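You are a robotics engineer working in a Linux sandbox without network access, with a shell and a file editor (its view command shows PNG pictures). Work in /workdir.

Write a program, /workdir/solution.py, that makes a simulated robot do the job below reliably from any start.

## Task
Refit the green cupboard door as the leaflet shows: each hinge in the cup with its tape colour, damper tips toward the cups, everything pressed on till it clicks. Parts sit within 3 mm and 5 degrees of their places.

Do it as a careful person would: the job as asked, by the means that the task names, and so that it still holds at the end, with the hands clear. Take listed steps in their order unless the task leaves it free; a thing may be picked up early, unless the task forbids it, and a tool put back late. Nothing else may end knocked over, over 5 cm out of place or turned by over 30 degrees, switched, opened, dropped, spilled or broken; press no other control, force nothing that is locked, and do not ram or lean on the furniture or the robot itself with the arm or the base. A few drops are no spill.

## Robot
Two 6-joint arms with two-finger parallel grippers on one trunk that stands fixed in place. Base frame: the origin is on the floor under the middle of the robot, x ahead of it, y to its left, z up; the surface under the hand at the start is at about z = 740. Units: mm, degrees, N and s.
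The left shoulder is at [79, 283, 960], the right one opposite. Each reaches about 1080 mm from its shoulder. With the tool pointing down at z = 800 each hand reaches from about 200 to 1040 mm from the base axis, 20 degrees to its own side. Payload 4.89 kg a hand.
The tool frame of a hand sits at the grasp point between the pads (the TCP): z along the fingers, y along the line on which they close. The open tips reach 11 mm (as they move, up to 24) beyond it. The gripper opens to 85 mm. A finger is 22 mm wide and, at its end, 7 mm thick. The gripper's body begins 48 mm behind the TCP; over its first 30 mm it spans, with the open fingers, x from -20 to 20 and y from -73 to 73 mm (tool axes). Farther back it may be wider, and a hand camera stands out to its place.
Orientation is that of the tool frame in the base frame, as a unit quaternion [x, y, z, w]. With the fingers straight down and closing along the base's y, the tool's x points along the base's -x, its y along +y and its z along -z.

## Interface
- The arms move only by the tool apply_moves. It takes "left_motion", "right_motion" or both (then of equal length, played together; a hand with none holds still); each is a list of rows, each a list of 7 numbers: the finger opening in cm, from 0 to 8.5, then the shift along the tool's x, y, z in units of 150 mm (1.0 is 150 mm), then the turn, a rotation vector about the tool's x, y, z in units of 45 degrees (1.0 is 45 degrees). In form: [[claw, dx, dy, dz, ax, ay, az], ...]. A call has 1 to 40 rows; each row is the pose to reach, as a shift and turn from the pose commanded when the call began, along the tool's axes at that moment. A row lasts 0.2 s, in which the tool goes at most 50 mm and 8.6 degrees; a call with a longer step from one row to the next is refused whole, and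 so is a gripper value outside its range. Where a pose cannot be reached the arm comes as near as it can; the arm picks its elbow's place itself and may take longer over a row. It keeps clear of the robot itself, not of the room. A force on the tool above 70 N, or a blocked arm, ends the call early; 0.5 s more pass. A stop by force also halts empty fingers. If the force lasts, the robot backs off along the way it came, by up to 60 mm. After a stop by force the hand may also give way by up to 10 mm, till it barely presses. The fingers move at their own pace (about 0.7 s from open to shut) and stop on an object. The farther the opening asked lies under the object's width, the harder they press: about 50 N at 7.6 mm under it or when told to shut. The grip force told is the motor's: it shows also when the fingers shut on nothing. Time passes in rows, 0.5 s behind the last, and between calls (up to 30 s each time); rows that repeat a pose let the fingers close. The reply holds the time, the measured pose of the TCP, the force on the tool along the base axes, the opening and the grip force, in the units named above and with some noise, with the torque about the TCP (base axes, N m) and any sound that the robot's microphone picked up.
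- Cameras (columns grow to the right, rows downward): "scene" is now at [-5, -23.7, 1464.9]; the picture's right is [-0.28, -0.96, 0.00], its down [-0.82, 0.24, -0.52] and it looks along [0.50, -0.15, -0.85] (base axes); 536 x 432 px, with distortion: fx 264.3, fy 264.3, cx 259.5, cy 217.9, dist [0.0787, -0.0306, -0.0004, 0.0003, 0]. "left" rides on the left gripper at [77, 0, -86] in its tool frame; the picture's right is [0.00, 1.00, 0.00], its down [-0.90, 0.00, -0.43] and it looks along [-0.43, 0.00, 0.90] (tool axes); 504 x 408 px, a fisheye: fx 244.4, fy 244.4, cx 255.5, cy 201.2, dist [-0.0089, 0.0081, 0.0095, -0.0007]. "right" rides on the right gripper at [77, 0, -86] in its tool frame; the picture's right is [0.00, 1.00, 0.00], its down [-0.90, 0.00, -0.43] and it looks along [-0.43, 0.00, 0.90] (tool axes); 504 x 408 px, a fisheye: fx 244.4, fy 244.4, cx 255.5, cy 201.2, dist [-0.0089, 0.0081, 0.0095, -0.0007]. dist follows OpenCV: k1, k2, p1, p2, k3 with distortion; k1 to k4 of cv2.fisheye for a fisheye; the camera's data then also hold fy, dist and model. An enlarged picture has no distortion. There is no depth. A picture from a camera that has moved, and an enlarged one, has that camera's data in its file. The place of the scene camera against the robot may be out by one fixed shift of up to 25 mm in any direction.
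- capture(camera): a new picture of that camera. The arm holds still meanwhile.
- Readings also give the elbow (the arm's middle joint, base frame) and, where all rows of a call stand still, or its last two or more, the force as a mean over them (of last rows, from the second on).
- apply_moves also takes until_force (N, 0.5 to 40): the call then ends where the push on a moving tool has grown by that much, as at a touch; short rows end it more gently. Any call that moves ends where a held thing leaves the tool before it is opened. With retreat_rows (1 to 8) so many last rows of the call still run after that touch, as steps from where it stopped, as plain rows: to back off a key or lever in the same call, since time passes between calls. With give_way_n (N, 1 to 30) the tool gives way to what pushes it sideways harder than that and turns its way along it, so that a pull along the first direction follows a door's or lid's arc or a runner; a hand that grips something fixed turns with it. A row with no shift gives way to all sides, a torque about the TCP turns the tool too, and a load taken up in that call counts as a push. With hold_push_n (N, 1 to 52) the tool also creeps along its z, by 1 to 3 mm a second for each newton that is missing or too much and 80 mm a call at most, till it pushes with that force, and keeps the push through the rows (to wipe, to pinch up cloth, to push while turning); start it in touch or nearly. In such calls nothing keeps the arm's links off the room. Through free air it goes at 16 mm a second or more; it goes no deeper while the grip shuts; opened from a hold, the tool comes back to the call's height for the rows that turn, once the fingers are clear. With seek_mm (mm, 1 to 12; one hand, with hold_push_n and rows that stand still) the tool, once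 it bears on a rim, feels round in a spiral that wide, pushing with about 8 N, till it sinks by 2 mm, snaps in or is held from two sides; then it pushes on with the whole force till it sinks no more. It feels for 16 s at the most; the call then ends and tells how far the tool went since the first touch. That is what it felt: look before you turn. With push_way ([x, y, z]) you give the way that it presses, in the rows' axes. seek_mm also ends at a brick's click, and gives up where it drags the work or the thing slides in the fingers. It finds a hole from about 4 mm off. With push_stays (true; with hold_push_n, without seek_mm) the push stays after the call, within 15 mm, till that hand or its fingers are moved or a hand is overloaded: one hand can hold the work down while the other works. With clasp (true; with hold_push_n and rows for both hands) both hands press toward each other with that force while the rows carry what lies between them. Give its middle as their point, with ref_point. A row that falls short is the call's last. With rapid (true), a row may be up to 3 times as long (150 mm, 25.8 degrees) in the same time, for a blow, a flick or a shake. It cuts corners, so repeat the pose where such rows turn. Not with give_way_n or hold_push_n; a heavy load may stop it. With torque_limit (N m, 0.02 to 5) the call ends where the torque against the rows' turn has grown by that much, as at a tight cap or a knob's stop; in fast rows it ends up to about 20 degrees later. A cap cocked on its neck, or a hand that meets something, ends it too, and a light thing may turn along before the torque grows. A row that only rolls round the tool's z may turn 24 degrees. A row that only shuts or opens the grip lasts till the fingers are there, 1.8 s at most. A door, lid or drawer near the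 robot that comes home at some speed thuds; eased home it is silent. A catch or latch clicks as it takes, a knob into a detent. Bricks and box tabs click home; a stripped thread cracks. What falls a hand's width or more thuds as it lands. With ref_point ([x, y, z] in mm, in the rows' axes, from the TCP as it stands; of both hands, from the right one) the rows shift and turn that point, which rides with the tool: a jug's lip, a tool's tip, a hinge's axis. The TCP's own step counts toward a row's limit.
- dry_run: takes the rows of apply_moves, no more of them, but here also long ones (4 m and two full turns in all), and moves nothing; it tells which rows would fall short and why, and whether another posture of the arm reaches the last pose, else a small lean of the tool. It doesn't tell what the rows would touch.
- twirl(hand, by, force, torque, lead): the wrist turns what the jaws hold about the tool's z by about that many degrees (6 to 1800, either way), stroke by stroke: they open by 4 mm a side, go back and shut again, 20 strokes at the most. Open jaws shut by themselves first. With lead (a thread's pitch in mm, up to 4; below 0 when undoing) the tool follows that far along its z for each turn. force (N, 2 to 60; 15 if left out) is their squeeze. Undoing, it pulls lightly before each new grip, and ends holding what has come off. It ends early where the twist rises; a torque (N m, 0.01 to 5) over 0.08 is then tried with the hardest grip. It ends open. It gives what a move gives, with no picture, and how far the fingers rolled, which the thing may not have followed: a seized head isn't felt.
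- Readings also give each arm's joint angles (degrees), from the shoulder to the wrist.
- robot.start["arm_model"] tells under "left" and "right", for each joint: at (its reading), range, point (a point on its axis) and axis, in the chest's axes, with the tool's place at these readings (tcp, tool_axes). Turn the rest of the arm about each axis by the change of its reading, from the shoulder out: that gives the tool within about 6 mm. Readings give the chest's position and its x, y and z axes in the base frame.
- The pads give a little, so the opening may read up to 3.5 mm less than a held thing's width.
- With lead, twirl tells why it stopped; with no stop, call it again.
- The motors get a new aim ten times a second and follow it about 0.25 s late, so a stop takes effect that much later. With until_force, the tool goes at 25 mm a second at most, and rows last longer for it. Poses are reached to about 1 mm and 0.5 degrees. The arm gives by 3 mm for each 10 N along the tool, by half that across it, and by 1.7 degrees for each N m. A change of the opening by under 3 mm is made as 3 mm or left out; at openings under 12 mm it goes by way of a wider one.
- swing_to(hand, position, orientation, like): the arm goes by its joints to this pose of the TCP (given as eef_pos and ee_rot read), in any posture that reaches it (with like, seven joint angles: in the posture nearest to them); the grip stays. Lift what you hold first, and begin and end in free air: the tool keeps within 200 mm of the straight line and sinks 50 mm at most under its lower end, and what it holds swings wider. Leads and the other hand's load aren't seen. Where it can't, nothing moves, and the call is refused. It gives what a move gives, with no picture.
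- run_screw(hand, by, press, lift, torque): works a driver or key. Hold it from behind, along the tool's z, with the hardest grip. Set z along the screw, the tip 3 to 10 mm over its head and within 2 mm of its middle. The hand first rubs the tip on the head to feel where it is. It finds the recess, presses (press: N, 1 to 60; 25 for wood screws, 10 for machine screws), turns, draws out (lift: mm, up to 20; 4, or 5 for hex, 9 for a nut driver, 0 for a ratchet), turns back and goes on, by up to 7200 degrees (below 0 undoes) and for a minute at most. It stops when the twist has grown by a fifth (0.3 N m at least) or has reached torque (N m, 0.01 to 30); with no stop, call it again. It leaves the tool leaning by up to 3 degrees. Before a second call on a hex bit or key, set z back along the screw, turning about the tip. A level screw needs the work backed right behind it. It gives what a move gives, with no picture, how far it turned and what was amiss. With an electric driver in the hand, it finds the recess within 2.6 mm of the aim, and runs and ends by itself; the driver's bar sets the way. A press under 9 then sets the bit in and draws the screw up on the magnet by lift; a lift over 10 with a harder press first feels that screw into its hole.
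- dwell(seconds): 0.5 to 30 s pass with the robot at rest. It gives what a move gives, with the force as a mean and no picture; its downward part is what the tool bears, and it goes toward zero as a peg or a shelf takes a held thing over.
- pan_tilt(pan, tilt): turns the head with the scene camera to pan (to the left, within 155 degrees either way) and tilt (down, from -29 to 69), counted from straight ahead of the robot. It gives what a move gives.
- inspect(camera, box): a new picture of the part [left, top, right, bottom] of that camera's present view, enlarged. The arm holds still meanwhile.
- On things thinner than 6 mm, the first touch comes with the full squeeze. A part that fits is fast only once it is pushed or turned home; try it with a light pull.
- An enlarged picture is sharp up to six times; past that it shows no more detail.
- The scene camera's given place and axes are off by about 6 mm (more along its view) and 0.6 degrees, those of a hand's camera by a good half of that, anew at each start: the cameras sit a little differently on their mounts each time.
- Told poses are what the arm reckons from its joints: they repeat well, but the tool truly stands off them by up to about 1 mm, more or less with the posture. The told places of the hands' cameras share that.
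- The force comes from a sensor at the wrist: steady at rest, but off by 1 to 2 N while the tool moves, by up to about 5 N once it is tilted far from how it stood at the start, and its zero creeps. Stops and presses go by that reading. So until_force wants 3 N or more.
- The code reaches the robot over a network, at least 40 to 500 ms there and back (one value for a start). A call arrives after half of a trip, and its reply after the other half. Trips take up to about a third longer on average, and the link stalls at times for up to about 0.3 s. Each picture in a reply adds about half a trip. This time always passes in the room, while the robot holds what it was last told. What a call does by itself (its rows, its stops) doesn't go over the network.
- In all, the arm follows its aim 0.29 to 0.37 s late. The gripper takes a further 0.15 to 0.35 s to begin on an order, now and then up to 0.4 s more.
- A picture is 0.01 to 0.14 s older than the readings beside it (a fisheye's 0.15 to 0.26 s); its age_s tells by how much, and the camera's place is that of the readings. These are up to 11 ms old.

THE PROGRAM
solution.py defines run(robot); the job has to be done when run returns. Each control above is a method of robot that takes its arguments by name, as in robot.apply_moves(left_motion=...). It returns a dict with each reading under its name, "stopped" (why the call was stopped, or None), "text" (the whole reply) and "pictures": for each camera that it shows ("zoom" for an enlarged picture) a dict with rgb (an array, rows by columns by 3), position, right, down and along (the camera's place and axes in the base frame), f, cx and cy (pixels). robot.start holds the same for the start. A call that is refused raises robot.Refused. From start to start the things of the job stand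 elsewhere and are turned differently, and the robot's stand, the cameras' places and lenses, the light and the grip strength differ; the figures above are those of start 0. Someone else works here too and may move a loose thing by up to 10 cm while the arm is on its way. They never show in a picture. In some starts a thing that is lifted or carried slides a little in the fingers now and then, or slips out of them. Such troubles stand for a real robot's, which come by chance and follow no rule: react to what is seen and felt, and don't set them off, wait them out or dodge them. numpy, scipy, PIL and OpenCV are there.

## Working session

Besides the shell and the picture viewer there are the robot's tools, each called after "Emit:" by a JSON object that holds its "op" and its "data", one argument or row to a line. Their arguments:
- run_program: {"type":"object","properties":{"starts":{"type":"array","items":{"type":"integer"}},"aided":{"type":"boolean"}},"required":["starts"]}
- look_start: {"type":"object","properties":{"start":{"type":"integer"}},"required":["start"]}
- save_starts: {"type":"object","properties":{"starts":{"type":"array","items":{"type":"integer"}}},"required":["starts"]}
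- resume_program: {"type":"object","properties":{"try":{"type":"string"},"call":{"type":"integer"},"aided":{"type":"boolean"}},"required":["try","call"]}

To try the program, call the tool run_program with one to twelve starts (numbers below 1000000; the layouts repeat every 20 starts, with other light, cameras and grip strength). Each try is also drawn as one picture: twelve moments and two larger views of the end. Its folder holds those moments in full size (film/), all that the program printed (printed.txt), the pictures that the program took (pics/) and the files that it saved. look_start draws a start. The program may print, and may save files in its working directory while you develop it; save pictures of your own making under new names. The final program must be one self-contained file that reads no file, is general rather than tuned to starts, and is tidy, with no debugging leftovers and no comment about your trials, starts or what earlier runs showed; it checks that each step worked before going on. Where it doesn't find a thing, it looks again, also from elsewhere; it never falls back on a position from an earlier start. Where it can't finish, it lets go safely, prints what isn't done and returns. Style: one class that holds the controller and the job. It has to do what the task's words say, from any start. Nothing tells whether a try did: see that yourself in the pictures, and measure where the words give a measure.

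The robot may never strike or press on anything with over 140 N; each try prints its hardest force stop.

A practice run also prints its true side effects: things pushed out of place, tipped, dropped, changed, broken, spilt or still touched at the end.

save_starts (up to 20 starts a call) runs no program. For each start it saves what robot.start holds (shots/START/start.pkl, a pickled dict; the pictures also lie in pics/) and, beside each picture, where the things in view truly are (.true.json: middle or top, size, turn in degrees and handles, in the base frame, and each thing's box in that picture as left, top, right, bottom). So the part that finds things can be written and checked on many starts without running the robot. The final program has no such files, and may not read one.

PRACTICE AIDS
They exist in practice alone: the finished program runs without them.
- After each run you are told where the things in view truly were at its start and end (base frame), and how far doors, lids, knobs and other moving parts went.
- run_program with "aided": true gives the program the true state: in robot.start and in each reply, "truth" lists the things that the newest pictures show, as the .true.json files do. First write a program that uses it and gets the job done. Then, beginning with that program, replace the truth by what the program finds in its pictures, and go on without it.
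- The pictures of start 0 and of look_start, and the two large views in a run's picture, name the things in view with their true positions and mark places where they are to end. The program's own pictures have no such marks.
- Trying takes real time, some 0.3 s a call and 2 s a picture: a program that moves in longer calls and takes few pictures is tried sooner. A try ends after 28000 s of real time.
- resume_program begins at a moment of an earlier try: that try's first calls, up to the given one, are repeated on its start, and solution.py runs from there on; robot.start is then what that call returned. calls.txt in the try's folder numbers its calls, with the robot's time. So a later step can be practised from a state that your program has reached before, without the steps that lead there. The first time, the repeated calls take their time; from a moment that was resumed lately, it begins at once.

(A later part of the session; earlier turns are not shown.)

```bash
cd /workdir && cat dev/g6.py
```

```text
    # ------------------------------------------------------------ planning

    def pick_costs(self, hand, part, family, poses, askew):
        """What the room round the part adds to the cost of each tool pose, and how wide to open there."""
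        arm, obstacles = self.arms[hand], self.obstacles(hand, part)
        costs, openings = np.full(len(poses), np.inf), np.zeros(len(poses))
        shut, margin = room(arm, poses, family.width, obstacles, enough=3)
        above, margin_above = room(arm, poses @ shift(0, 0, -STAND_OFF), family.width + 12, obstacles, enough=5)
        index = np.flatnonzero((shut > 0.5) & (above > 4))
        obstacles = self.obstacles(hand) if askew else obstacles
        for extra, price in ((12, 0), (7, 0.3), (4, 0.9), *[(17, 0.3)] * askew) * (len(index) > 0):
            gaps, _ = room(arm, poses[index], family.width + extra, obstacles, enough=3)
            cost = price + tightness(np.minimum(gaps, shut[index]), np.minimum(margin, margin_above)[index])
            better = cost < costs[index]
            costs[index[better]], openings[index[better]] = cost[better], family.width + extra
        return costs, openings

    def place_costs(self, hand, part, family, poses):
        arm, obstacles = self.arms[hand], self.obstacles(hand, part)
        gaps, margin = room(arm, poses, family.width + RELEASE, obstacles, enough=3)
        index = np.flatnonzero(gaps > 0.5)
        for other in (poses[index] @ shift(0, 0, -STAND_OFF), shift(0, 0, 20) @ poses[index]) * (len(index) > 0):
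            other_gaps, other_margin = room(arm, other, family.width + RELEASE, obstacles, enough=3)
            gaps[index], margin[index] = np.minimum(gaps[index], other_gaps), np.minimum(margin[index], other_margin)
        return tightness(gaps, margin)

    def plan(self, part, goals, final, askew=False):
        """The cheapest way to take the part and bring it to one of the goals, which differ only in their turn."""
        best = Record(cost=np.inf)
        options = [(hand, family, *stance) for hand in self.hands_for(middle_of(part)) for family in part.body.grasps
                   if family.final or not final for stance in stances(part, family, final, askew)]
        for hand, family, start, price in options:
            picks, leans = start @ family.poses, tilts(goals[0] @ family.poses)
            least = family.costs + (tilts(picks) / 55) ** 2 + (leans / (40 if final and part.body.turns else 90)) ** 2
            least += price + 0.1 * (hand != self.active) + (max(0, -self.arms[hand].side * start[1, 3]) / 400) ** 2
            least[(tilts(picks) > 65) | (leans > 85)] = np.inf
            for tried in part.tried:
                least += 1.5 * np.exp(-np.abs((picks - tried)[:, :3] * [8, 8, 8, 0.3]).sum((1, 2)) / 6)
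            for chunk in np.array_split(np.argsort(least), len(least) // 120 + 1):
                chunk = chunk[least[chunk] < best.cost]
                if not len(chunk):
                    break
                costs, openings = self.pick_costs(hand, part, family, picks[chunk], bool(price))
                keep = costs + least[chunk] < best.cost
                if keep.any():
                    chunk, costs, openings = chunk[keep], costs[keep], openings[keep]
                    places = (goals[:, None] @ family.poses[chunk]).reshape(-1, 4, 4)
                    total = self.place_costs(hand, part, family, places).reshape(len(goals), -1) + costs + least[chunk]
                    goal, k = np.unravel_index(total.argmin(), total.shape)
                    if total[goal, k] < best.cost:
                        best = Record(cost=total[goal, k], hand=hand, family=family, goal=goals[goal], opening=openings[k],
                                      pick=inverse(part.pose) @ picks[chunk[k]], grasp=family.poses[chunk[k]])
        return best

    def plan_to_seat(self, part, side):
        """A way into the part's seat; a buffer may go in leaning a little, which allows a deeper grip on it."""
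        seats = equivalents(part.body, self.seat_of(part.body, side) @ shift(0, 0, part.body.slack))
        plans = [self.plan(part, seats @ shift(-5 * Z) @ turn(Y, -lean) @ shift(5 * Z), True) for lean in part.body.leans]
        for plan, lean in zip(plans, part.body.leans):
            plan.cost += (lean / 18) ** 2
        return min(plans, key=lambda plan: plan.cost)

    def resting_places(self, part, up):
        """Poses on a free piece of the door in which the given direction of the part points up."""
        others = [middle_of(p) for p in self.parts if p is not part]
        spots = carry(self.door, [(-25, 0, 0), (-25, 75, 0), (-25, -75, 0), (45, 0, 0)])
        spot = max(spots, key=lambda s: min([70, *(np.linalg.norm(s - other) for other in others)]))
        lie = tipped(up, Z) @ shift(-part.body.centre)
        lie = shift(0, 0, -lowest_point(part.body, lie)) @ lie
        return np.array([shift(spot) @ turn(Z, yaw) @ lie for yaw in range(0, 360, 30)])

    def plan_to_rest(self, part, onward=lambda pose: 0, askew=False):
        """A way to put the part down on the door, lying as nearly right as can be had; onward prices going on from there."""
        best = Record(cost=np.inf)
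        for up, rank in part.body.rests:
            goals = self.resting_places(part, up)
            while len(goals) and (best.cost == np.inf or rank == best.rank):
                plan = self.plan(part, goals, False, askew)
                if plan.cost >= best.cost:
                    break
                rest_of_way = onward(plan.goal)
                plan.cost, plan.rank = plan.cost + rest_of_way, rank
                best = min(best, plan, key=lambda p: p.cost)
                goals = goals[[rest_of_way > 4 and apart(goal, plan.goal)[1] > 45 for goal in goals]]
        return best

    def plan_step(self, part, side):
        """The plan for the part's next move, and whether it leads to its seat or to a rest on the way."""
        def onward(pose):
            now, part.pose = part.pose, pose
            cost = self.plan_to_seat(part, side).cost
            part.pose = now
            return 0.6 + min(cost, 8)

        direct = self.plan_to_seat(part, side)
        if direct.cost > (1 if part.body.turns else 2.5):
            rest = self.plan_to_rest(part, onward)
            on_door = (np.abs(carry(inverse(self.door), middle_of(part))[:2]) < (60, 100)).all()
            if rest.cost < direct.cost and (rest.rank < rank_of(part) or not on_door or part.tried or direct.cost > 5):
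                return rest, False
        return (direct, True) if direct.cost < np.inf else (self.plan_to_rest(part, askew=True), False)

    # ------------------------------------------------------------ handling

    def holds(self):
        return self.reply[self.active + "_grasp_force"] > 6

    def forget(self, part):
        """Strikes a part from the list and notes where to look for it."""
        self.parts = [p for p in self.parts if p is not part]
        self.lost.append(part)

    def confirm(self, hand, part):
        """Checks from close by that the part lies where it was seen, and corrects its pose."""
        body, others = part.body, self.near(middle_of(part), part)
        view = self.zoom(hand, middle_of(part), body.size.max() / 2 + 16)
        pose = refine(body, part.pose, [view], (1.8, 1.2, 0.8, 0.5), others, (2, 2, 2, 3, 3, 3))
        share, count = agreement(body, pose, [view], 0.35, others)
        self.note("confirm", body.name, share, count, carry(pose, body.centre) - middle_of(part), apart(pose, part.pose)[1])
        if count > 12 and share < 0.45:
            self.forget(part)
            raise Trouble(f"the {body.name} no longer lies where it was seen")
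        part.pose = pose if count > 12 else part.pose

    def take(self, part, plan):
        """Grips a part and lifts it, once it is sure that it can be carried to its goal."""
        hand, body, width = plan.hand, part.body, plan.family.width
        self.travel(hand, part.pose @ plan.pick @ shift(0, 0, -STAND_OFF), plan.opening)
        self.confirm(hand, part)
        goal, place, part.in_hand = part.pose @ plan.pick, plan.goal @ plan.grasp, inverse(plan.grasp)
        self.route(hand, shift(0, 0, LIFT) @ goal, shift(0, 0, HOVER) @ place, width, part, [place])
        part.tried.append(goal)
        self.entry = self.tool(hand)
        stopped = (self.slide(hand, goal @ shift(0, 0, -6), 5, 2, until_force=5)
                   or self.slide(hand, goal, 2, 2, until_force=4))
        if stopped and apart(self.tool(hand), goal)[0] > 2:
            self.forget(part)
            raise Trouble(f"the fingers met something on the way to the {body.name}")
        part.in_hand = shift((inverse(self.tool(hand)) @ goal)[:3, 3] * [1, 0, 1]) @ part.in_hand
        self.set_opening(hand, width - body.squeeze)
        if not self.holds() or self.reply[hand + "_finger_gap"] > plan.opening - 1.5:
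            self.set_opening(hand, plan.opening)
            self.forget(part)
            raise Trouble(f"the fingers did not shut on the {body.name}")
        self.held, self.grip, self.entry = part, plan.family, None
        if self.slide(hand, shift(0, 0, LIFT) @ self.tool(hand), 5) or not self.holds():
            raise Trouble(f"the {body.name} did not come up")

    def let_go(self):
        """Opens the fingers and draws them back."""
        hand, part = self.active, self.held
        part.pose = self.tool(hand) @ part.in_hand
        self.set_opening(hand, max(self.grip.width, self.reply[hand + "_finger_gap"]) + RELEASE)
        self.held = None
        self.withdraw(hand, self.tool(hand) @ shift(0, 0, -STAND_OFF))

    def set_down(self, *goals):
        """Puts the held part down at a goal, or somewhere on the door, or else right below the hand."""
        hand, part = self.active, self.held
        ups = [up for up, _ in part.body.rests] + [(self.tool(hand) @ part.in_hand)[2, :3]]
        for places in [*(goal[None] for goal in goals), *(self.resting_places(part, up) for up in ups)]:
            poses = places @ inverse(part.in_hand)
            costs = self.place_costs(hand, part, self.grip, poses) + np.where(tilts(poses) > 86, np.inf, 0)
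            costs += [apart(self.tool(hand), pose)[1] / 400 for pose in poses]
            if any(self.try_to_reach(hand, shift(0, 0, HOVER) @ poses[k]) for k in np.argsort(costs)[:3] if costs[k] < np.inf):
                break
        height = lowest_point(part.body, self.tool(hand) @ part.in_hand) - self.floor
        if self.holds():
            self.slide(hand, shift(0, 0, -height - 6) @ self.tool(hand), 1.7, until_force=4)
        self.let_go()
        self.forget(part)

    def try_to_reach(self, hand, pose):
        """Tells whether the carrying is over, because the hand got there or has lost its load."""
        with contextlib.suppress(Trouble):
            self.travel(hand, pose)
            return True
        return not self.holds()

    def recover(self):
        """Leaves the active hand empty and in free air."""
        if self.held and self.holds():
            self.withdraw(self.active, shift(0, 0, 15) @ self.tool(self.active))
            self.set_down()
        elif self.held:
            self.held.pose = self.tool(self.active) @ self.held.in_hand
            self.forget(self.held)
            self.held = None
            self.withdraw(self.active, shift(0, 0, 40) @ self.tool(self.active))
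        elif self.entry is not None:
            self.withdraw(self.active, self.entry)
        self.entry = None

    # ------------------------------------------------------------ fitting

    def door_in(self, views, part):
        """The motion that takes the door and what is fixed to it to where these pictures show them."""
        fixed = [(DOOR, np.eye(4))] + [(p.body, inverse(self.door) @ p.pose) for p in self.parts if p.side]
        body, screens = joined(fixed), [(part.body, part.pose), (JIG, self.jig)]
        guesses = [shift(x, y, 0) @ self.door for x, y in itertools.product((-1.4, 0, 1.4), repeat=2)]
        share, door = best_fit(body, guesses, views, (1.5, 0.8, 0.5), screens, (0.2, 0.2, 3, 100, 100, 5))
        self.note("door", share, (door - self.door)[:3, 3], yaw_of(door))
        if share < 0.35:
            raise Trouble("the door does not show where it was")
        return door @ inverse(self.door)

    def sight_held(self, view):
        """Measures how the part sits in the fingers, between which it may have slid or swung."""
        part, tool = self.held, self.tool(self.active)
        body, turning = part.body, np.where(self.grip.axis, 0.2, 3)

        def fit(in_hand):
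            pose = refine(body, tool @ in_hand, [view], (2, 1.3, 0.8, 0.5), trust=(0.5, 0.5, 0.5, *turning))
            share = agreement(body, pose, [view], 0.35)[0]
            distance, angle = apart(tool @ part.in_hand @ shift(body.centre), pose @ shift(body.centre))
            return share - 0.02 * distance - 0.005 * angle, share, pose

        pivot = shift(0, 0, finger_reach(self.grip.width) - 6)
        slides = [pivot @ shift(x, 0, z) @ turn(Y, angle) @ inverse(pivot) @ part.in_hand
                  for x in (-6, -3, 0, 3, 6) for z in (-3, 0, 3, 6) for angle in (-14, -7, 0, 7, 14)]
        slides.sort(key=lambda in_hand: -agreement(body, tool @ in_hand, [view], 1.0)[0])
        _, share, pose = max(map(fit, [part.in_hand] + slides[:10]), key=lambda f: f[0])
        self.note("held", share, untwist(inverse(tool @ part.in_hand) @ pose) * np.repeat([1, 57.3], 3))
        if share < 0.4:
            raise Trouble(f"the {body.name} does not show as it should in the fingers")
        part.pose, part.in_hand = pose, inverse(tool) @ pose

    def push(self, hand, force, **options):
        down = -self.tool(hand)[2, :3]
        return self.play(hand, [self.tool(hand)], 6, hold_push_n=force, push_way=down.round(4).tolist(), **options)

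    def insert(self, part, side, plan):
        """Lines the held part up over its seat by sight, lowers it in by feel and lets go."""
        hand, body = plan.hand, part.body
        seat = nominal = shift(0, 0, -body.slack) @ plan.goal
        above = lambda height: shift(0, 0, height) @ seat @ inverse(part.in_hand)
        left_to_go = lambda: (self.tool(hand) @ part.in_hand - seat)[2, 3]
        for _ in range(3):
            self.travel(hand, above(body.entry + 9))
            close = self.zoom(hand, carry(self.tool(hand) @ part.in_hand, body.centre), body.size.max() / 2 + 12)
            self.sight_held(close)
            seat = self.door_in([close, self.zoom(hand, seat[:3, 3], 85)], part) @ nominal
            if not body.turns:
                seat = frame((tipped(part.pose[:3, 2], seat[:3, 2]) @ part.pose)[:3, :3], seat[:3, 3])
            if np.all(np.less(apart(self.tool(hand), above(body.entry + 9)), (4, 4))):
                break
        if room(self.arms[hand], above(body.slack + 2)[None], self.grip.width, self.obstacles(hand))[0][0] < 0:
            raise Trouble(f"the {body.name} has slid too far in the fingers")
        self.slide(hand, above(body.entry + 3), 3, 3)
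        self.slide(hand, above(body.entry + 2), 3, 2)
        self.note("over", (self.tool(hand) @ part.in_hand - seat)[:3, 3])
        self.slide(hand, above(-5), 1.2, 2, until_force=7)
        self.note("touch", (self.tool(hand) @ part.in_hand - seat)[:3, 3], self.clicks)
        if self.holds() and left_to_go() > body.proud + 1.5:
            self.push(hand, 12, seek_mm=4)
            self.note("seek", (self.tool(hand) @ part.in_hand - seat)[:3, 3], self.clicks)
        if not self.holds() or left_to_go() > body.proud + 2:
            raise Trouble(f"the {body.name} does not go into its place")
        self.let_go()

    def offset(self, part, seat, views):
        """How far the pictures show a part to be off its seat: sideways, upward, and in angle."""
        body, others = part.body, self.near(seat[:3, 3], part)
        for view in views:
            view.pose = inverse(self.door_in([view], part)) @ view.pose
        guesses = [shift(0, 0, up) @ seat @ turn(Z, yaw) for up in (0, body.proud) for yaw in (0, -3, 3, -7, 7)]
        guesses += [part.pose, *(shift(x, y, 1) @ seat for x, y in itertools.product((-1.5, 1.5), repeat=2))]
        share, part.pose = best_fit(body, guesses, views, (2, 1.3, 0.8, 0.5), others, (0.5, 0.5, 0.7, 0.3, 0.3, 0.1))
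        away = (part.pose - seat)[:3, 3]
        angle = apart(part.pose, seat)[1] if body.turns else angle_between(part.pose[:3, 2], Z)
        self.note("offset", share, away, untwist(inverse(seat) @ part.pose)[3:] * 57.3)
        return (np.linalg.norm(away[:2]), away[2], angle) if share > 0.4 else (np.inf,) * 3

    def press(self, part, seat):
        """Presses a part home with the shut finger tips."""
        top = carry(seat, part.body.top) + max(0, (part.pose - seat)[2, 3]) * Z
        aim = self.touch(HANDS, top, yaw_of(seat), 6)
        hand = self.active
        self.note("tips touch", (self.tool(hand) - aim)[:3, 3], self.tool(hand)[2, 3] - finger_reach(0) - carry(seat, part.body.top)[2])
        for force in (25, 51):
            self.push(hand, force)
            self.note("tips push", force, self.tool(hand)[2, 3] - finger_reach(0) - carry(seat, part.body.top)[2], self.clicks)
        self.withdraw(hand, shift(0, 0, 30) @ aim)

    def fasten(self, part, side, plan):
        """Puts a held part in its place and presses it home; raises Trouble unless it is heard and seen to be so."""
        body, clicks = part.body, self.clicks
        seat = plan.goal if body.turns else self.seat_of(body, side)
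        self.insert(part, side, plan)
        middle, half = carry(seat, body.centre), body.size.max() / 2 + 25
        try:
            aside, up, angle = self.offset(part, seat, [self.zoom(plan.hand, middle, half), self.zoom(plan.hand, middle, 85)])
            for _ in range(3):
                if aside > 3 or up > body.proud + 3 or angle > 20:
                    break
                if self.clicks == clicks:
                    self.press(part, seat)
                aside, up, angle = self.offset(part, seat, self.close_ups(middle, half + 15))
                if self.clicks > clicks and aside < 2.2 and abs(up) < 2 and angle < 4.5:
                    part.side = side
                    return
        finally:
            if not part.side:
                self.forget(part)
        raise Trouble(f"the {body.name} did not click home")

    # ------------------------------------------------------------ the job

    def choose(self, body, side):
        """The loose part to fit on that side; looks for it if it is not in the list."""
        for searches in range(5):
            if searches:
                self.search_area()
            while self.lost:
                self.search_near(self.lost.pop())
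            loose = [p for p in self.parts if p.body is body and not p.side and (body is not HINGE or side == min(
                SIDES, key=lambda s: np.linalg.norm(p.tape - self.tapes[s])))]
            if loose:
                return max(loose, key=lambda p: side * middle_of(p)[1])
        raise Hopeless(f"the {body.name} is not to be found")

    def move_aside(self, parts):
        """Moves the first of the parts that can be gripped onto the door; tells whether there was one."""
        for part in parts:
            plan = self.plan_to_rest(part)
            if plan.cost < np.inf:
                self.note("aside", part.body.name, show_plan(plan))
                self.take(part, plan)
                self.set_down(plan.goal)
                return True
        return False

    def loose_near(self, body, pose, distance):
        """The loose small parts that lie within a distance of a body's outline, seen from above."""
        gap = lambda p: np.linalg.norm(np.maximum(
            np.abs(carry(inverse(pose), middle_of(p)) - body.centre) - body.size / 2, 0)[:2]) - p.body.size.max() / 2
        return sorted((p for p in self.parts if not p.side and p.pose is not pose and gap(p) < distance), key=gap)

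    def advance(self, body, side):
        """Makes one move toward having a part of that kind in its place; tells whether it is there."""
        part = self.choose(body, side)
        if body is HINGE and self.move_aside(p for p in self.loose_near(HINGE, self.seat_of(HINGE, side), 40)
                                             if p is not part):
            return False
        plan, final = self.plan_step(part, side)
        self.note("plan", body.name, side, final, show_plan(plan))
        if plan.cost == np.inf:
            if not self.move_aside(self.loose_near(body, part.pose, 45)):
                self.forget(part)
                raise Trouble(f"there is no way to grip the {body.name}")
            return False
        self.take(part, plan)
        if final:
            self.fasten(part, side, plan)
        else:
            self.set_down(plan.goal)
        return final

    def fit(self, body, side):
        for _ in range(14):
            try:
                if self.advance(body, side):
                    return
            except (Trouble, self.robot.Refused) as trouble:
                print(f"Trying again: {trouble}.")
                self.note("TROUBLE", trouble)
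                self.recover()
        raise Hopeless(f"the {body.name} could not be fitted")

    def get_ready(self):
        with contextlib.suppress(Trouble):
            self.park("left")
        self.park("right")
        self.park("left")
        self.find_door()
        for hand, side in zip(HANDS, SIDES):
            self.calibrate_hand(hand, side)
        self.search_area()

    def fit_all(self):
        for body in KINDS:
            for side in SIDES[::-1 if self.active == "right" else 1]:
                if not any(p.body is body and p.side == side for p in self.parts):
                    self.fit(body, side)

    def run(self):
        try:
            self.get_ready()
            self.fit_all()
        except (Hopeless, Trouble, self.robot.Refused) as trouble:
            print(f"Giving up: {trouble}.")
        with contextlib.suppress(Trouble, self.robot.Refused):
            self.recover()
            if self.active:
                self.park(self.active)
        undone = [f"{'left' if side > 0 else 'right'} {body.name}" for body in KINDS for side in SIDES
                  if not any(p.body is body and p.side == side for p in self.parts)]
        print("Not done: " + ", ".join(undone) + "." if undone else "The door is refitted.")
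```

```bash
cd /workdir && cat dev/g4.py dev/g2.py
```

```text
# ---------------------------------------------------------------- room for the hand

FULL_OPENING = 85.0


def finger_reach(opening):
    """How far the finger tips stand out beyond the TCP."""
    return float(np.sqrt(57.5 ** 2 - (opening / 2 - 5.5) ** 2) - 33)


@functools.lru_cache(None)
def finger_shape(opening):
    inner, tip, solids = opening / 2, finger_reach(opening), []
    for s in SIDES:
        solids += [box((-11, 11), (s * inner, s * (inner + 7.5)), (tip - 37.5, tip)),
                   box((-7.5, 7.5), (s * (inner + 7.5), s * (inner + 14)), (tip - 37, tip - 5)),
                   box((-15, 15), (s * inner, s * (inner + 32)), (tip - 62, tip - 37), spacing=50)]
    return shape(solids + [box((-22, 22), (-75, 75), (-85, -42), spacing=50)])


@functools.lru_cache(None)
def gripper_shape(opening):
    """The fingers with the gripper's body and the camera."""
    return shape(finger_shape(opening).solids + [box((-41, 41), (-44, 44), (-150, -76), spacing=50),
                                                 box((-58, 103), (-30, 30), (-116, -73), spacing=50)])


def boxes_of(things):
    return (np.concatenate([pose @ body.frames for body, pose in things]),
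            np.concatenate([body.halves for body, _ in things]))


def box_gaps(first, first_halves, second, second_halves):
    """The widest gap along any separating axis, for pairs of boxes."""
    a, b = first[:, :3, :3].transpose(0, 2, 1), second[:, :3, :3].transpose(0, 2, 1)
    crossed = np.cross(a[:, :, None], b[:, None]).reshape(-1, 9, 3)
    length = np.linalg.norm(crossed, axis=2, keepdims=True)
    axes = np.concatenate([a, b, np.where(length > 0.01, crossed / (length + 1e-9), a[:, :1])], 1)
    extent = lambda rot, halves: (np.abs(axes @ rot.transpose(0, 2, 1)) @ halves[..., None])[..., 0]
    distance = np.abs(axes @ (first[:, :3, 3] - second[:, :3, 3])[..., None])[..., 0]
    return (distance - extent(a, first_halves) - extent(b, second_halves)).max(1)


def clearance(frames, halves, obstacles, enough):
    """The least gap, up to `enough`, between each set of moving boxes and the obstacles."""
    gaps = np.full(len(frames), float(enough))
    extent = (np.abs(frames[..., :3, :3]) @ halves[..., None])[..., 0] + enough
    low, high = frames[..., :3, 3] - extent, frames[..., :3, 3] + extent
    for other, other_half in zip(*obstacles):
        other_extent = np.abs(other[:3, :3]) @ other_half
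        near = ((low < other[:3, 3] + other_extent) & (high > other[:3, 3] - other_extent)).all(2)
        sets, members = np.nonzero(near & (gaps > -1)[:, None])
        if len(sets):
            np.minimum.at(gaps, sets, box_gaps(frames[sets, members], halves[members],
                                               np.broadcast_to(other, (len(sets), 4, 4)), other_half[None]))
    return gaps


def arm_boxes(arm, poses, links):
    """Boxes round the upper arm, the forearm and the three wrist housings."""
    elbow, wrist_start, wrist, centre = links.transpose(1, 0, 2)
    aside = wrist - wrist_start
    starts = np.stack([arm.base + aside, elbow, wrist_start, wrist, centre], 1)
    ends = np.stack([elbow + aside, wrist_start, wrist, centre, poses[:, :3, 3] - 150 * poses[:, :3, 2]], 1)
    along = unit(ends - starts)
    across = unit(np.cross(along, Z + 1e-3 * X))
    frames = np.tile(np.eye(4), (*along.shape[:2], 1, 1))
    frames[..., :3, :] = np.stack([along, across, np.cross(along, across), (starts + ends) / 2], -1)
    frames[:, 4, :3, 3] -= 30 * along[:, 4]
    lengths = np.array([arm.upper + 140, arm.fore + 100, abs(arm.offset) + 100, arm.wrist + 110, arm.tool - 90])
    return frames, np.column_stack([lengths / 2, [70, 50, 50, 50, 50], [70, 50, 50, 50, 50]])


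def room(arm, poses, opening, obstacles, load=None, enough=12):
    """For tool poses: the gap to the obstacles, and the margin of the arm's reach."""
    _, margin, links = solve_arm(arm, poses)
    for pose in arm.barred:
        margin[(np.linalg.norm(((poses - pose) @ [[0, 80], [0, 0], [-arm.tool, -90], [1, 1]])[:, :3], axis=1)
                < (45, 70)).all(1)] = -1
    frames, halves = boxes_of([(gripper_shape(round(opening)), np.eye(4))] + ([load] if load else []))
    arm_frames, arm_halves = arm_boxes(arm, poses, links)
    frames = np.concatenate([poses[:, None] @ frames, arm_frames[:, 1:]], 1)
    gaps = np.full(len(poses), -1.0)
    gaps[margin > 0] = clearance(frames[margin > 0], np.vstack([halves, arm_halves[1:]]), obstacles, enough)
    return gaps, margin


def glide(arm, a, b, step=35.0, turn_step=7.0):
    """Tool poses on the straight way from a to b, along which the last joint turns evenly."""
    first, last = solve_arm(arm, [a, b])[0][:, 5]
    axis, angle = unit(np.cross(a[:3, 2], b[:3, 2])), angle_between(a[:3, 2], b[:3, 2])
    count = int(max(apart(a, b)[0] / step, apart(a, b)[1] / turn_step)) + 1
    while True:
        shares = np.arange(1, count + 1) / count
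        poses = [frame((turn(axis, angle * k) @ a)[:3, :3], a[:3, 3] + (b[:3, 3] - a[:3, 3]) * k) for k in shares]
        rolls = solve_arm(arm, poses)[0][:, 5]
        poses = [p @ turn(Z, arm.side * (roll - first - (last - first) * k)) for p, k, roll in zip(poses, shares, rolls)]
        worst = max(apart(p, q)[1] for p, q in zip([a] + poses, poses))
        if worst <= turn_step or count > 300:
            return poses if worst <= turn_step else None
        count = int(count * worst / turn_step) + 1


def line(a, b, step):
    """Poses on a short way from a to b."""
    change = untwist(inverse(a) @ b)
    count = int(max(np.linalg.norm(change[:3]) / step, np.degrees(np.linalg.norm(change[3:])) / 4)) + 1
    return [a @ twist(change * k / count) for k in range(1, count + 1)]


# ---------------------------------------------------------------- ways to hold the parts

def face_points(low, high):
    """Points a millimetre apart on the rectangle between two corners."""
    return np.array(list(itertools.product(*(np.arange(a + 0.5, b) if b > a else [a] for a, b in zip(low, high)))))


def list_grasps(body, axis, width, face, balance, ample, least=0.22, angles=range(-180, 180, 10), step=2.0, final=True):
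    """Grasps that close along an axis of the part; face is what the pads should cover, seen in its middle plane."""
    found = []
    for angle, flip in itertools.product(angles, (0, 180)):
        down = carry(turn(axis, angle), np.roll(axis, 1))
        rot = frame(np.column_stack([np.cross(axis, down), axis, down])) @ turn(Z, flip)
        points, middle = face @ rot[:3, :3], rot[:3, 0] @ balance
        for across in middle + np.arange(-30, 31, step + (1 if len(face) < 100 else 3)):
            under = points[np.abs(points[:, 0] - across) < 11]
            if not len(under):
                continue
            for tip in np.arange(under[:, 2].min() + 1.75 * step, under[:, 2].max() + 3.5 * step, step)[:10]:
                touched = under[under[:, 2] < tip]
                if len(touched) > least * ample:
                    cost = 2.5 * max(0, 1 - len(touched) / ample) ** 2 + ((touched[:, 0].mean() - middle) / 22) ** 2
                    cost += 0.02 * max(0, tip - points[:, 2].max()) + 0.01 * abs(across - middle)
                    found.append((rot @ shift(across, points[0, 1], tip - finger_reach(width)), cost))
    poses, costs = map(np.array, zip(*found))
    hand = gripper_shape(round(width + 2))
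    free = clearance(poses[:, None] @ hand.frames, hand.halves, boxes_of([(body, np.eye(4))]), 1) > 0.3
    keep = free & (costs < 2.2)
    return Record(poses=poses[keep], costs=costs[keep], axis=axis, width=width, balance=balance, final=final)


def prepare_handling():
    """For each kind: its grasps, its place on a cup, the way in, and the faces it can be put down on."""
    HINGE.grasps = [
        list_grasps(HINGE, Y, 18.2, face_points((11, 0, 5), (85, 0, 18)), (26, 0, 12), 220),
        list_grasps(HINGE, Z, 16, face_points((22, -7.5, 11.4), (80, 7.5, 11.4)), (33, 0, 11.4), 260, final=False)]
    FLANGE_COVER.grasps = [
        list_grasps(FLANGE_COVER, Y, 70, face_points((-10, 0, 0.5), (10, 0, 9.5)), (0, 0, 6), 140),
        list_grasps(FLANGE_COVER, X, 23, face_points((0, -33, 4), (0, 33, 9.5)), (0, 0, 6), 110)]
    DAMPER.grasps = [
        list_grasps(DAMPER, Y, 25, face_points((-13, 0, 0.5), (13, 0, 22.5)), (0, 0, 15), 300),
        list_grasps(DAMPER, X, 40.5, face_points((-5.8, -4.5, 13.5), (-5.8, 4.5, 22.5)), (0, 0, 18), 81, 0.9,
                    final=False)]
    end_face = face_points((0, -12, 0.5), (0, 12, 13))
    end_face = end_face[(np.abs(end_face[:, 1]) > 9.5) | (end_face[:, 2] > 10)]
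    ARM_COVER.grasps = [list_grasps(ARM_COVER, Y, 25, face_points((-13, 0, 0.5), (13, 0, 12.5)), (0, 0, 9), 190),
                        list_grasps(ARM_COVER, X, 26.9, end_face, (0, 0, 9), 90, 0.4, final=False)]
    BUFFER.grasps = [
        list_grasps(BUFFER, Y, 14, face_points((-6, 0, 0), (0, 0, 9)), (0, 0, 4.5), 54, 0.4, range(-178, 0, 4), 0.8),
        list_grasps(BUFFER, Z, 18.1, face_points((-5, -3, 1.8), (0, 3, 1.8)), (0, 0, 1.8), 30, 0.5,
                    range(130, 231, 10), 1.0, final=False)]
    for body, seat, entry, top in ((HINGE, (0, 0, 0.9), 11.3, (-9.5, 0, 1.6)),
                                   (FLANGE_COVER, (-10.4, 0, -0.4), 12, (0, 0, 10.6)),
                                   (DAMPER, (34.4, 0, 9.6), 10, (0, 0, 24.1)),
                                   (ARM_COVER, (66.5, 0, 9.4), 10, (0, 0, 13.3)),
                                   (BUFFER, (0, 0, 0.3), 7.3, (0, 0, 10.9))):
        body.seat, body.entry, body.top = np.array(seat, float), entry, np.array(top)
        body.slack, body.proud, body.squeeze, body.leans = (2, 4, 4, (0, 5, 10)) if body is BUFFER else (0, 2.5, 8, (0,))
    HINGE.rests = [(turn(Y, -9)[:3, 2], 0), *((turn(X, roll)[:3, 2], 1) for roll in (-45, 45)), (-Z, 2)]
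    FLANGE_COVER.rests = ARM_COVER.rests = [(Z, 0), (X, 1), (-X, 1), (-Z, 2)]
    DAMPER.rests = [(Z, 0), (-X, 1), (Y, 1), (-Y, 1), (-Z, 2)]
    BUFFER.rests = [(X, 0), (-Z, 1)]


def equivalents(body, pose, spins=24):
    """The poses in which a symmetric part looks the same."""
    return np.array([pose @ turn(Z, angle) for angle in np.linspace(0, 360, body.turns or spins, endpoint=False)])


def middle_of(part):
    return carry(part.pose, part.body.centre)


def stances(part, family, final, askew):
    """Poses from which to plan a grasp, with a price: the part's own, and some into which the jaws may turn it."""
    def turned(lean, yaw=0):
        pivot = shift(carry(pose, family.balance))
        return pivot @ turn(Z, yaw) @ turn(unit(np.cross(Z, closing)), lean) @ inverse(pivot) @ pose

    pose, up = part.pose, part.pose[2, :3]
    if not part.body.turns:
        pose = pose @ turn(Z, np.degrees(np.arctan2(up[1], up[0])))
    closing = pose[:3, :3] @ family.axis
    slope = 90 - angle_between(closing, Z)
    if askew:
        return [(turned(lean, yaw), 1 + np.hypot(lean, yaw) / 20)
                for lean in (0, -18, 18) for yaw in (0, -11, 11, -22, 22, -33, 33, -45, 45) if abs(slope) < 62]
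    if not part.body.turns:
        spins = range(0, 360, 30) if abs(up[2]) > 0.8 else (0,) if family.axis[2] else (0, -15, 15)
        return [(pose @ turn(Z, spin), 0) for spin in spins]
    if final or not 8 < abs(slope) < 62:
        return [(pose, 0)]
    return [(pose, 0), (turned(np.clip(slope, -28, 28)), 0.5 + abs(slope) / 30)]


def rank_of(part):
    """How many turns over the part is from lying right."""
    return max(part.body.rests, key=lambda rest: rest[0] @ part.pose[2, :3])[1] if part.body.turns else 0


def tilts(poses):
    """How far the tool leans from pointing straight down."""
    return np.degrees(np.arccos(np.clip(-poses[..., 2, 2], -1, 1)))


def tightness(gaps, margins):
    """A cost for little room and for joints near their ends."""
    cost = 1.5 * np.maximum(0, 1 - gaps / 3) ** 2 + np.maximum(0, 1 - margins / 12) ** 2
    return np.where((gaps > 0.5) & (margins > 2), cost, np.inf)


# ---------------------------------------------------------------- the things of the job

SIDES = (1, -1)
DOOR_HEIGHT = 31.0
CUP, DOWEL, BUFFER_HOLE = np.array([87.5, 105, 0]), np.array([-9.5, 23.5, 0]), np.array([-88, 150, 0])


def mirrored(point, side):
    return point * [1, side, 1]


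def door_shape():
    """Origin in the middle of the top face; the cups lie toward +x."""
    marks = [disc(mirrored(CUP, s), 17.75) for s in SIDES]
    marks += [disc(mirrored(CUP, s) + mirrored(DOWEL, t), 4.47, 1.5) for s in SIDES for t in SIDES]
    marks += [disc(mirrored(BUFFER_HOLE, s), 3.47, 1.3) for s in SIDES]
    return shape([box((-110, 110), (-180, 180), (-19, 0), 0, 4)], marks)


def jig_shape():
    """The rail and the stops round the door, in the door's frame."""
    solids, screws = [box((140, 170), (-125, 125), (-DOOR_HEIGHT, 4), 1, 4)], []
    for s in SIDES:
        solids.append(box((-30, 30), (s * 181.2, s * 193.1), (-DOOR_HEIGHT, -7.6), 1, 4))
        screws.append(disc((155, s * 60, 4.3), 3.8))
        for t in SIDES:
            solids.append(box((t * 111.2, t * 123), (s * 128, s * 168), (-19, -7.6), 1, 4))
            solids.append(box((t * 80, t * 123.2), (s * 120, s * 172.5), (-DOOR_HEIGHT, -19), 1, 4))
            screws.append(disc((t * 18.2, s * 187.2, -7.3), 3.7))
    return shape(solids, screws)


def board_shape():
    return shape([box((-150, 150), (-55, 55), (0, 10), 0, 4), box((106, 117), (-20, 20), (10, 25), 0.8, 3)],
                 [disc((-125, 0, 10), 3.6)])


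def leaflet_shape():
    """Origin in the middle of the front foot; the sheet leans back toward +x."""
    return shape([placed(box((0, 1), (-210, 210), (0, 300), 0, 4), turn(Y, 28)),
                  box((0, 193), (-210, 210), (0, 1), 0, 4)])


def hinge_shape():
    """Origin in the middle of the cup, level with the door's face; the arm lies toward +x."""
    solids = [lathe((0, 0, 0), Z, [(-11.3, 16.1), (-10.1, 17.3), (0, 17.3)]), lathe((0, 0, 0), Z, [(0, 18.6), (0.45, 18.6)]),
              box((-18, -3), (-31, 31), (0, 1.6), 0.3), box((2.75, 12), (-7.4, 7.4), (0, 11.7), 1.2),
              box((9.2, 109.7), (-9.1, 9.1), (3.4, 19.4), 1.55), box((86.2, 104.9), (-9.25, 9.25), (3.25, 19.55), 1.55)]
    solids += [lathe(mirrored(DOWEL, s), Z, [(-9, 3.75), (0, 3.75)]) for s in SIDES]
    solids += [box((x - 0.73, x + 0.73), (-7.9, 7.9), (18.4, 20.35), 0.3) for x in (18.05, 51.1, 82.15)]
    return shape(solids, [disc((x, 0, 19.4), 3.55, 1.5) for x in (59.6, 73.6)], name="hinge", turns=1)


def legs(length, inner, outer, height):
    return [box((-length, length), (s * inner, s * outer), (0, height), 0.4) for s in SIDES]


def flange_cover_shape():
    return shape([box((-11.5, 11.5), (-35, 35), (2.9, 10.65), 1.55), *legs(11, 31.5, 35, 2.9)],
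                 name="flange cover", turns=2)


def damper_shape():
    tip = lathe((0, 0, 18), X, [(-26.05, 2.6), (-25.15, 3.5), (-14.5, 3.5)], 1.5)
    return shape([box((-14.5, 14.5), (-12.5, 12.5), (10.1, 24.1), 1.6), tip, *legs(14.5, 9.5, 12.55, 10.1)],
                 name="damper", turns=1)


def arm_cover_shape():
    return shape([box((-13.45, 13.45), (-12.45, 12.45), (10.05, 13.35), 1.27), *legs(13.45, 9.55, 12.55, 10.05)],
                 name="arm cover", turns=2)


def buffer_shape():
    return shape([lathe((0, 0, 0), Z, [(0, 7), (8.9, 7), (10.9, 4.96)], 1.4),
                  lathe((0, 0, 0), Z, [(-7.24, 1.75), (-6.04, 3), (0, 3)], 1.4)], name="buffer", turns=0)


DOOR, JIG, BOARD, LEAFLET = door_shape(), jig_shape(), board_shape(), leaflet_shape()
TABLE = shape([box((0, 900), (-1400, 0), (-25, 0), 0, 4.5)])
KINDS = HINGE, FLANGE_COVER, DAMPER, ARM_COVER, BUFFER = (
    hinge_shape(), flange_cover_shape(), damper_shape(), arm_cover_shape(), buffer_shape())
```

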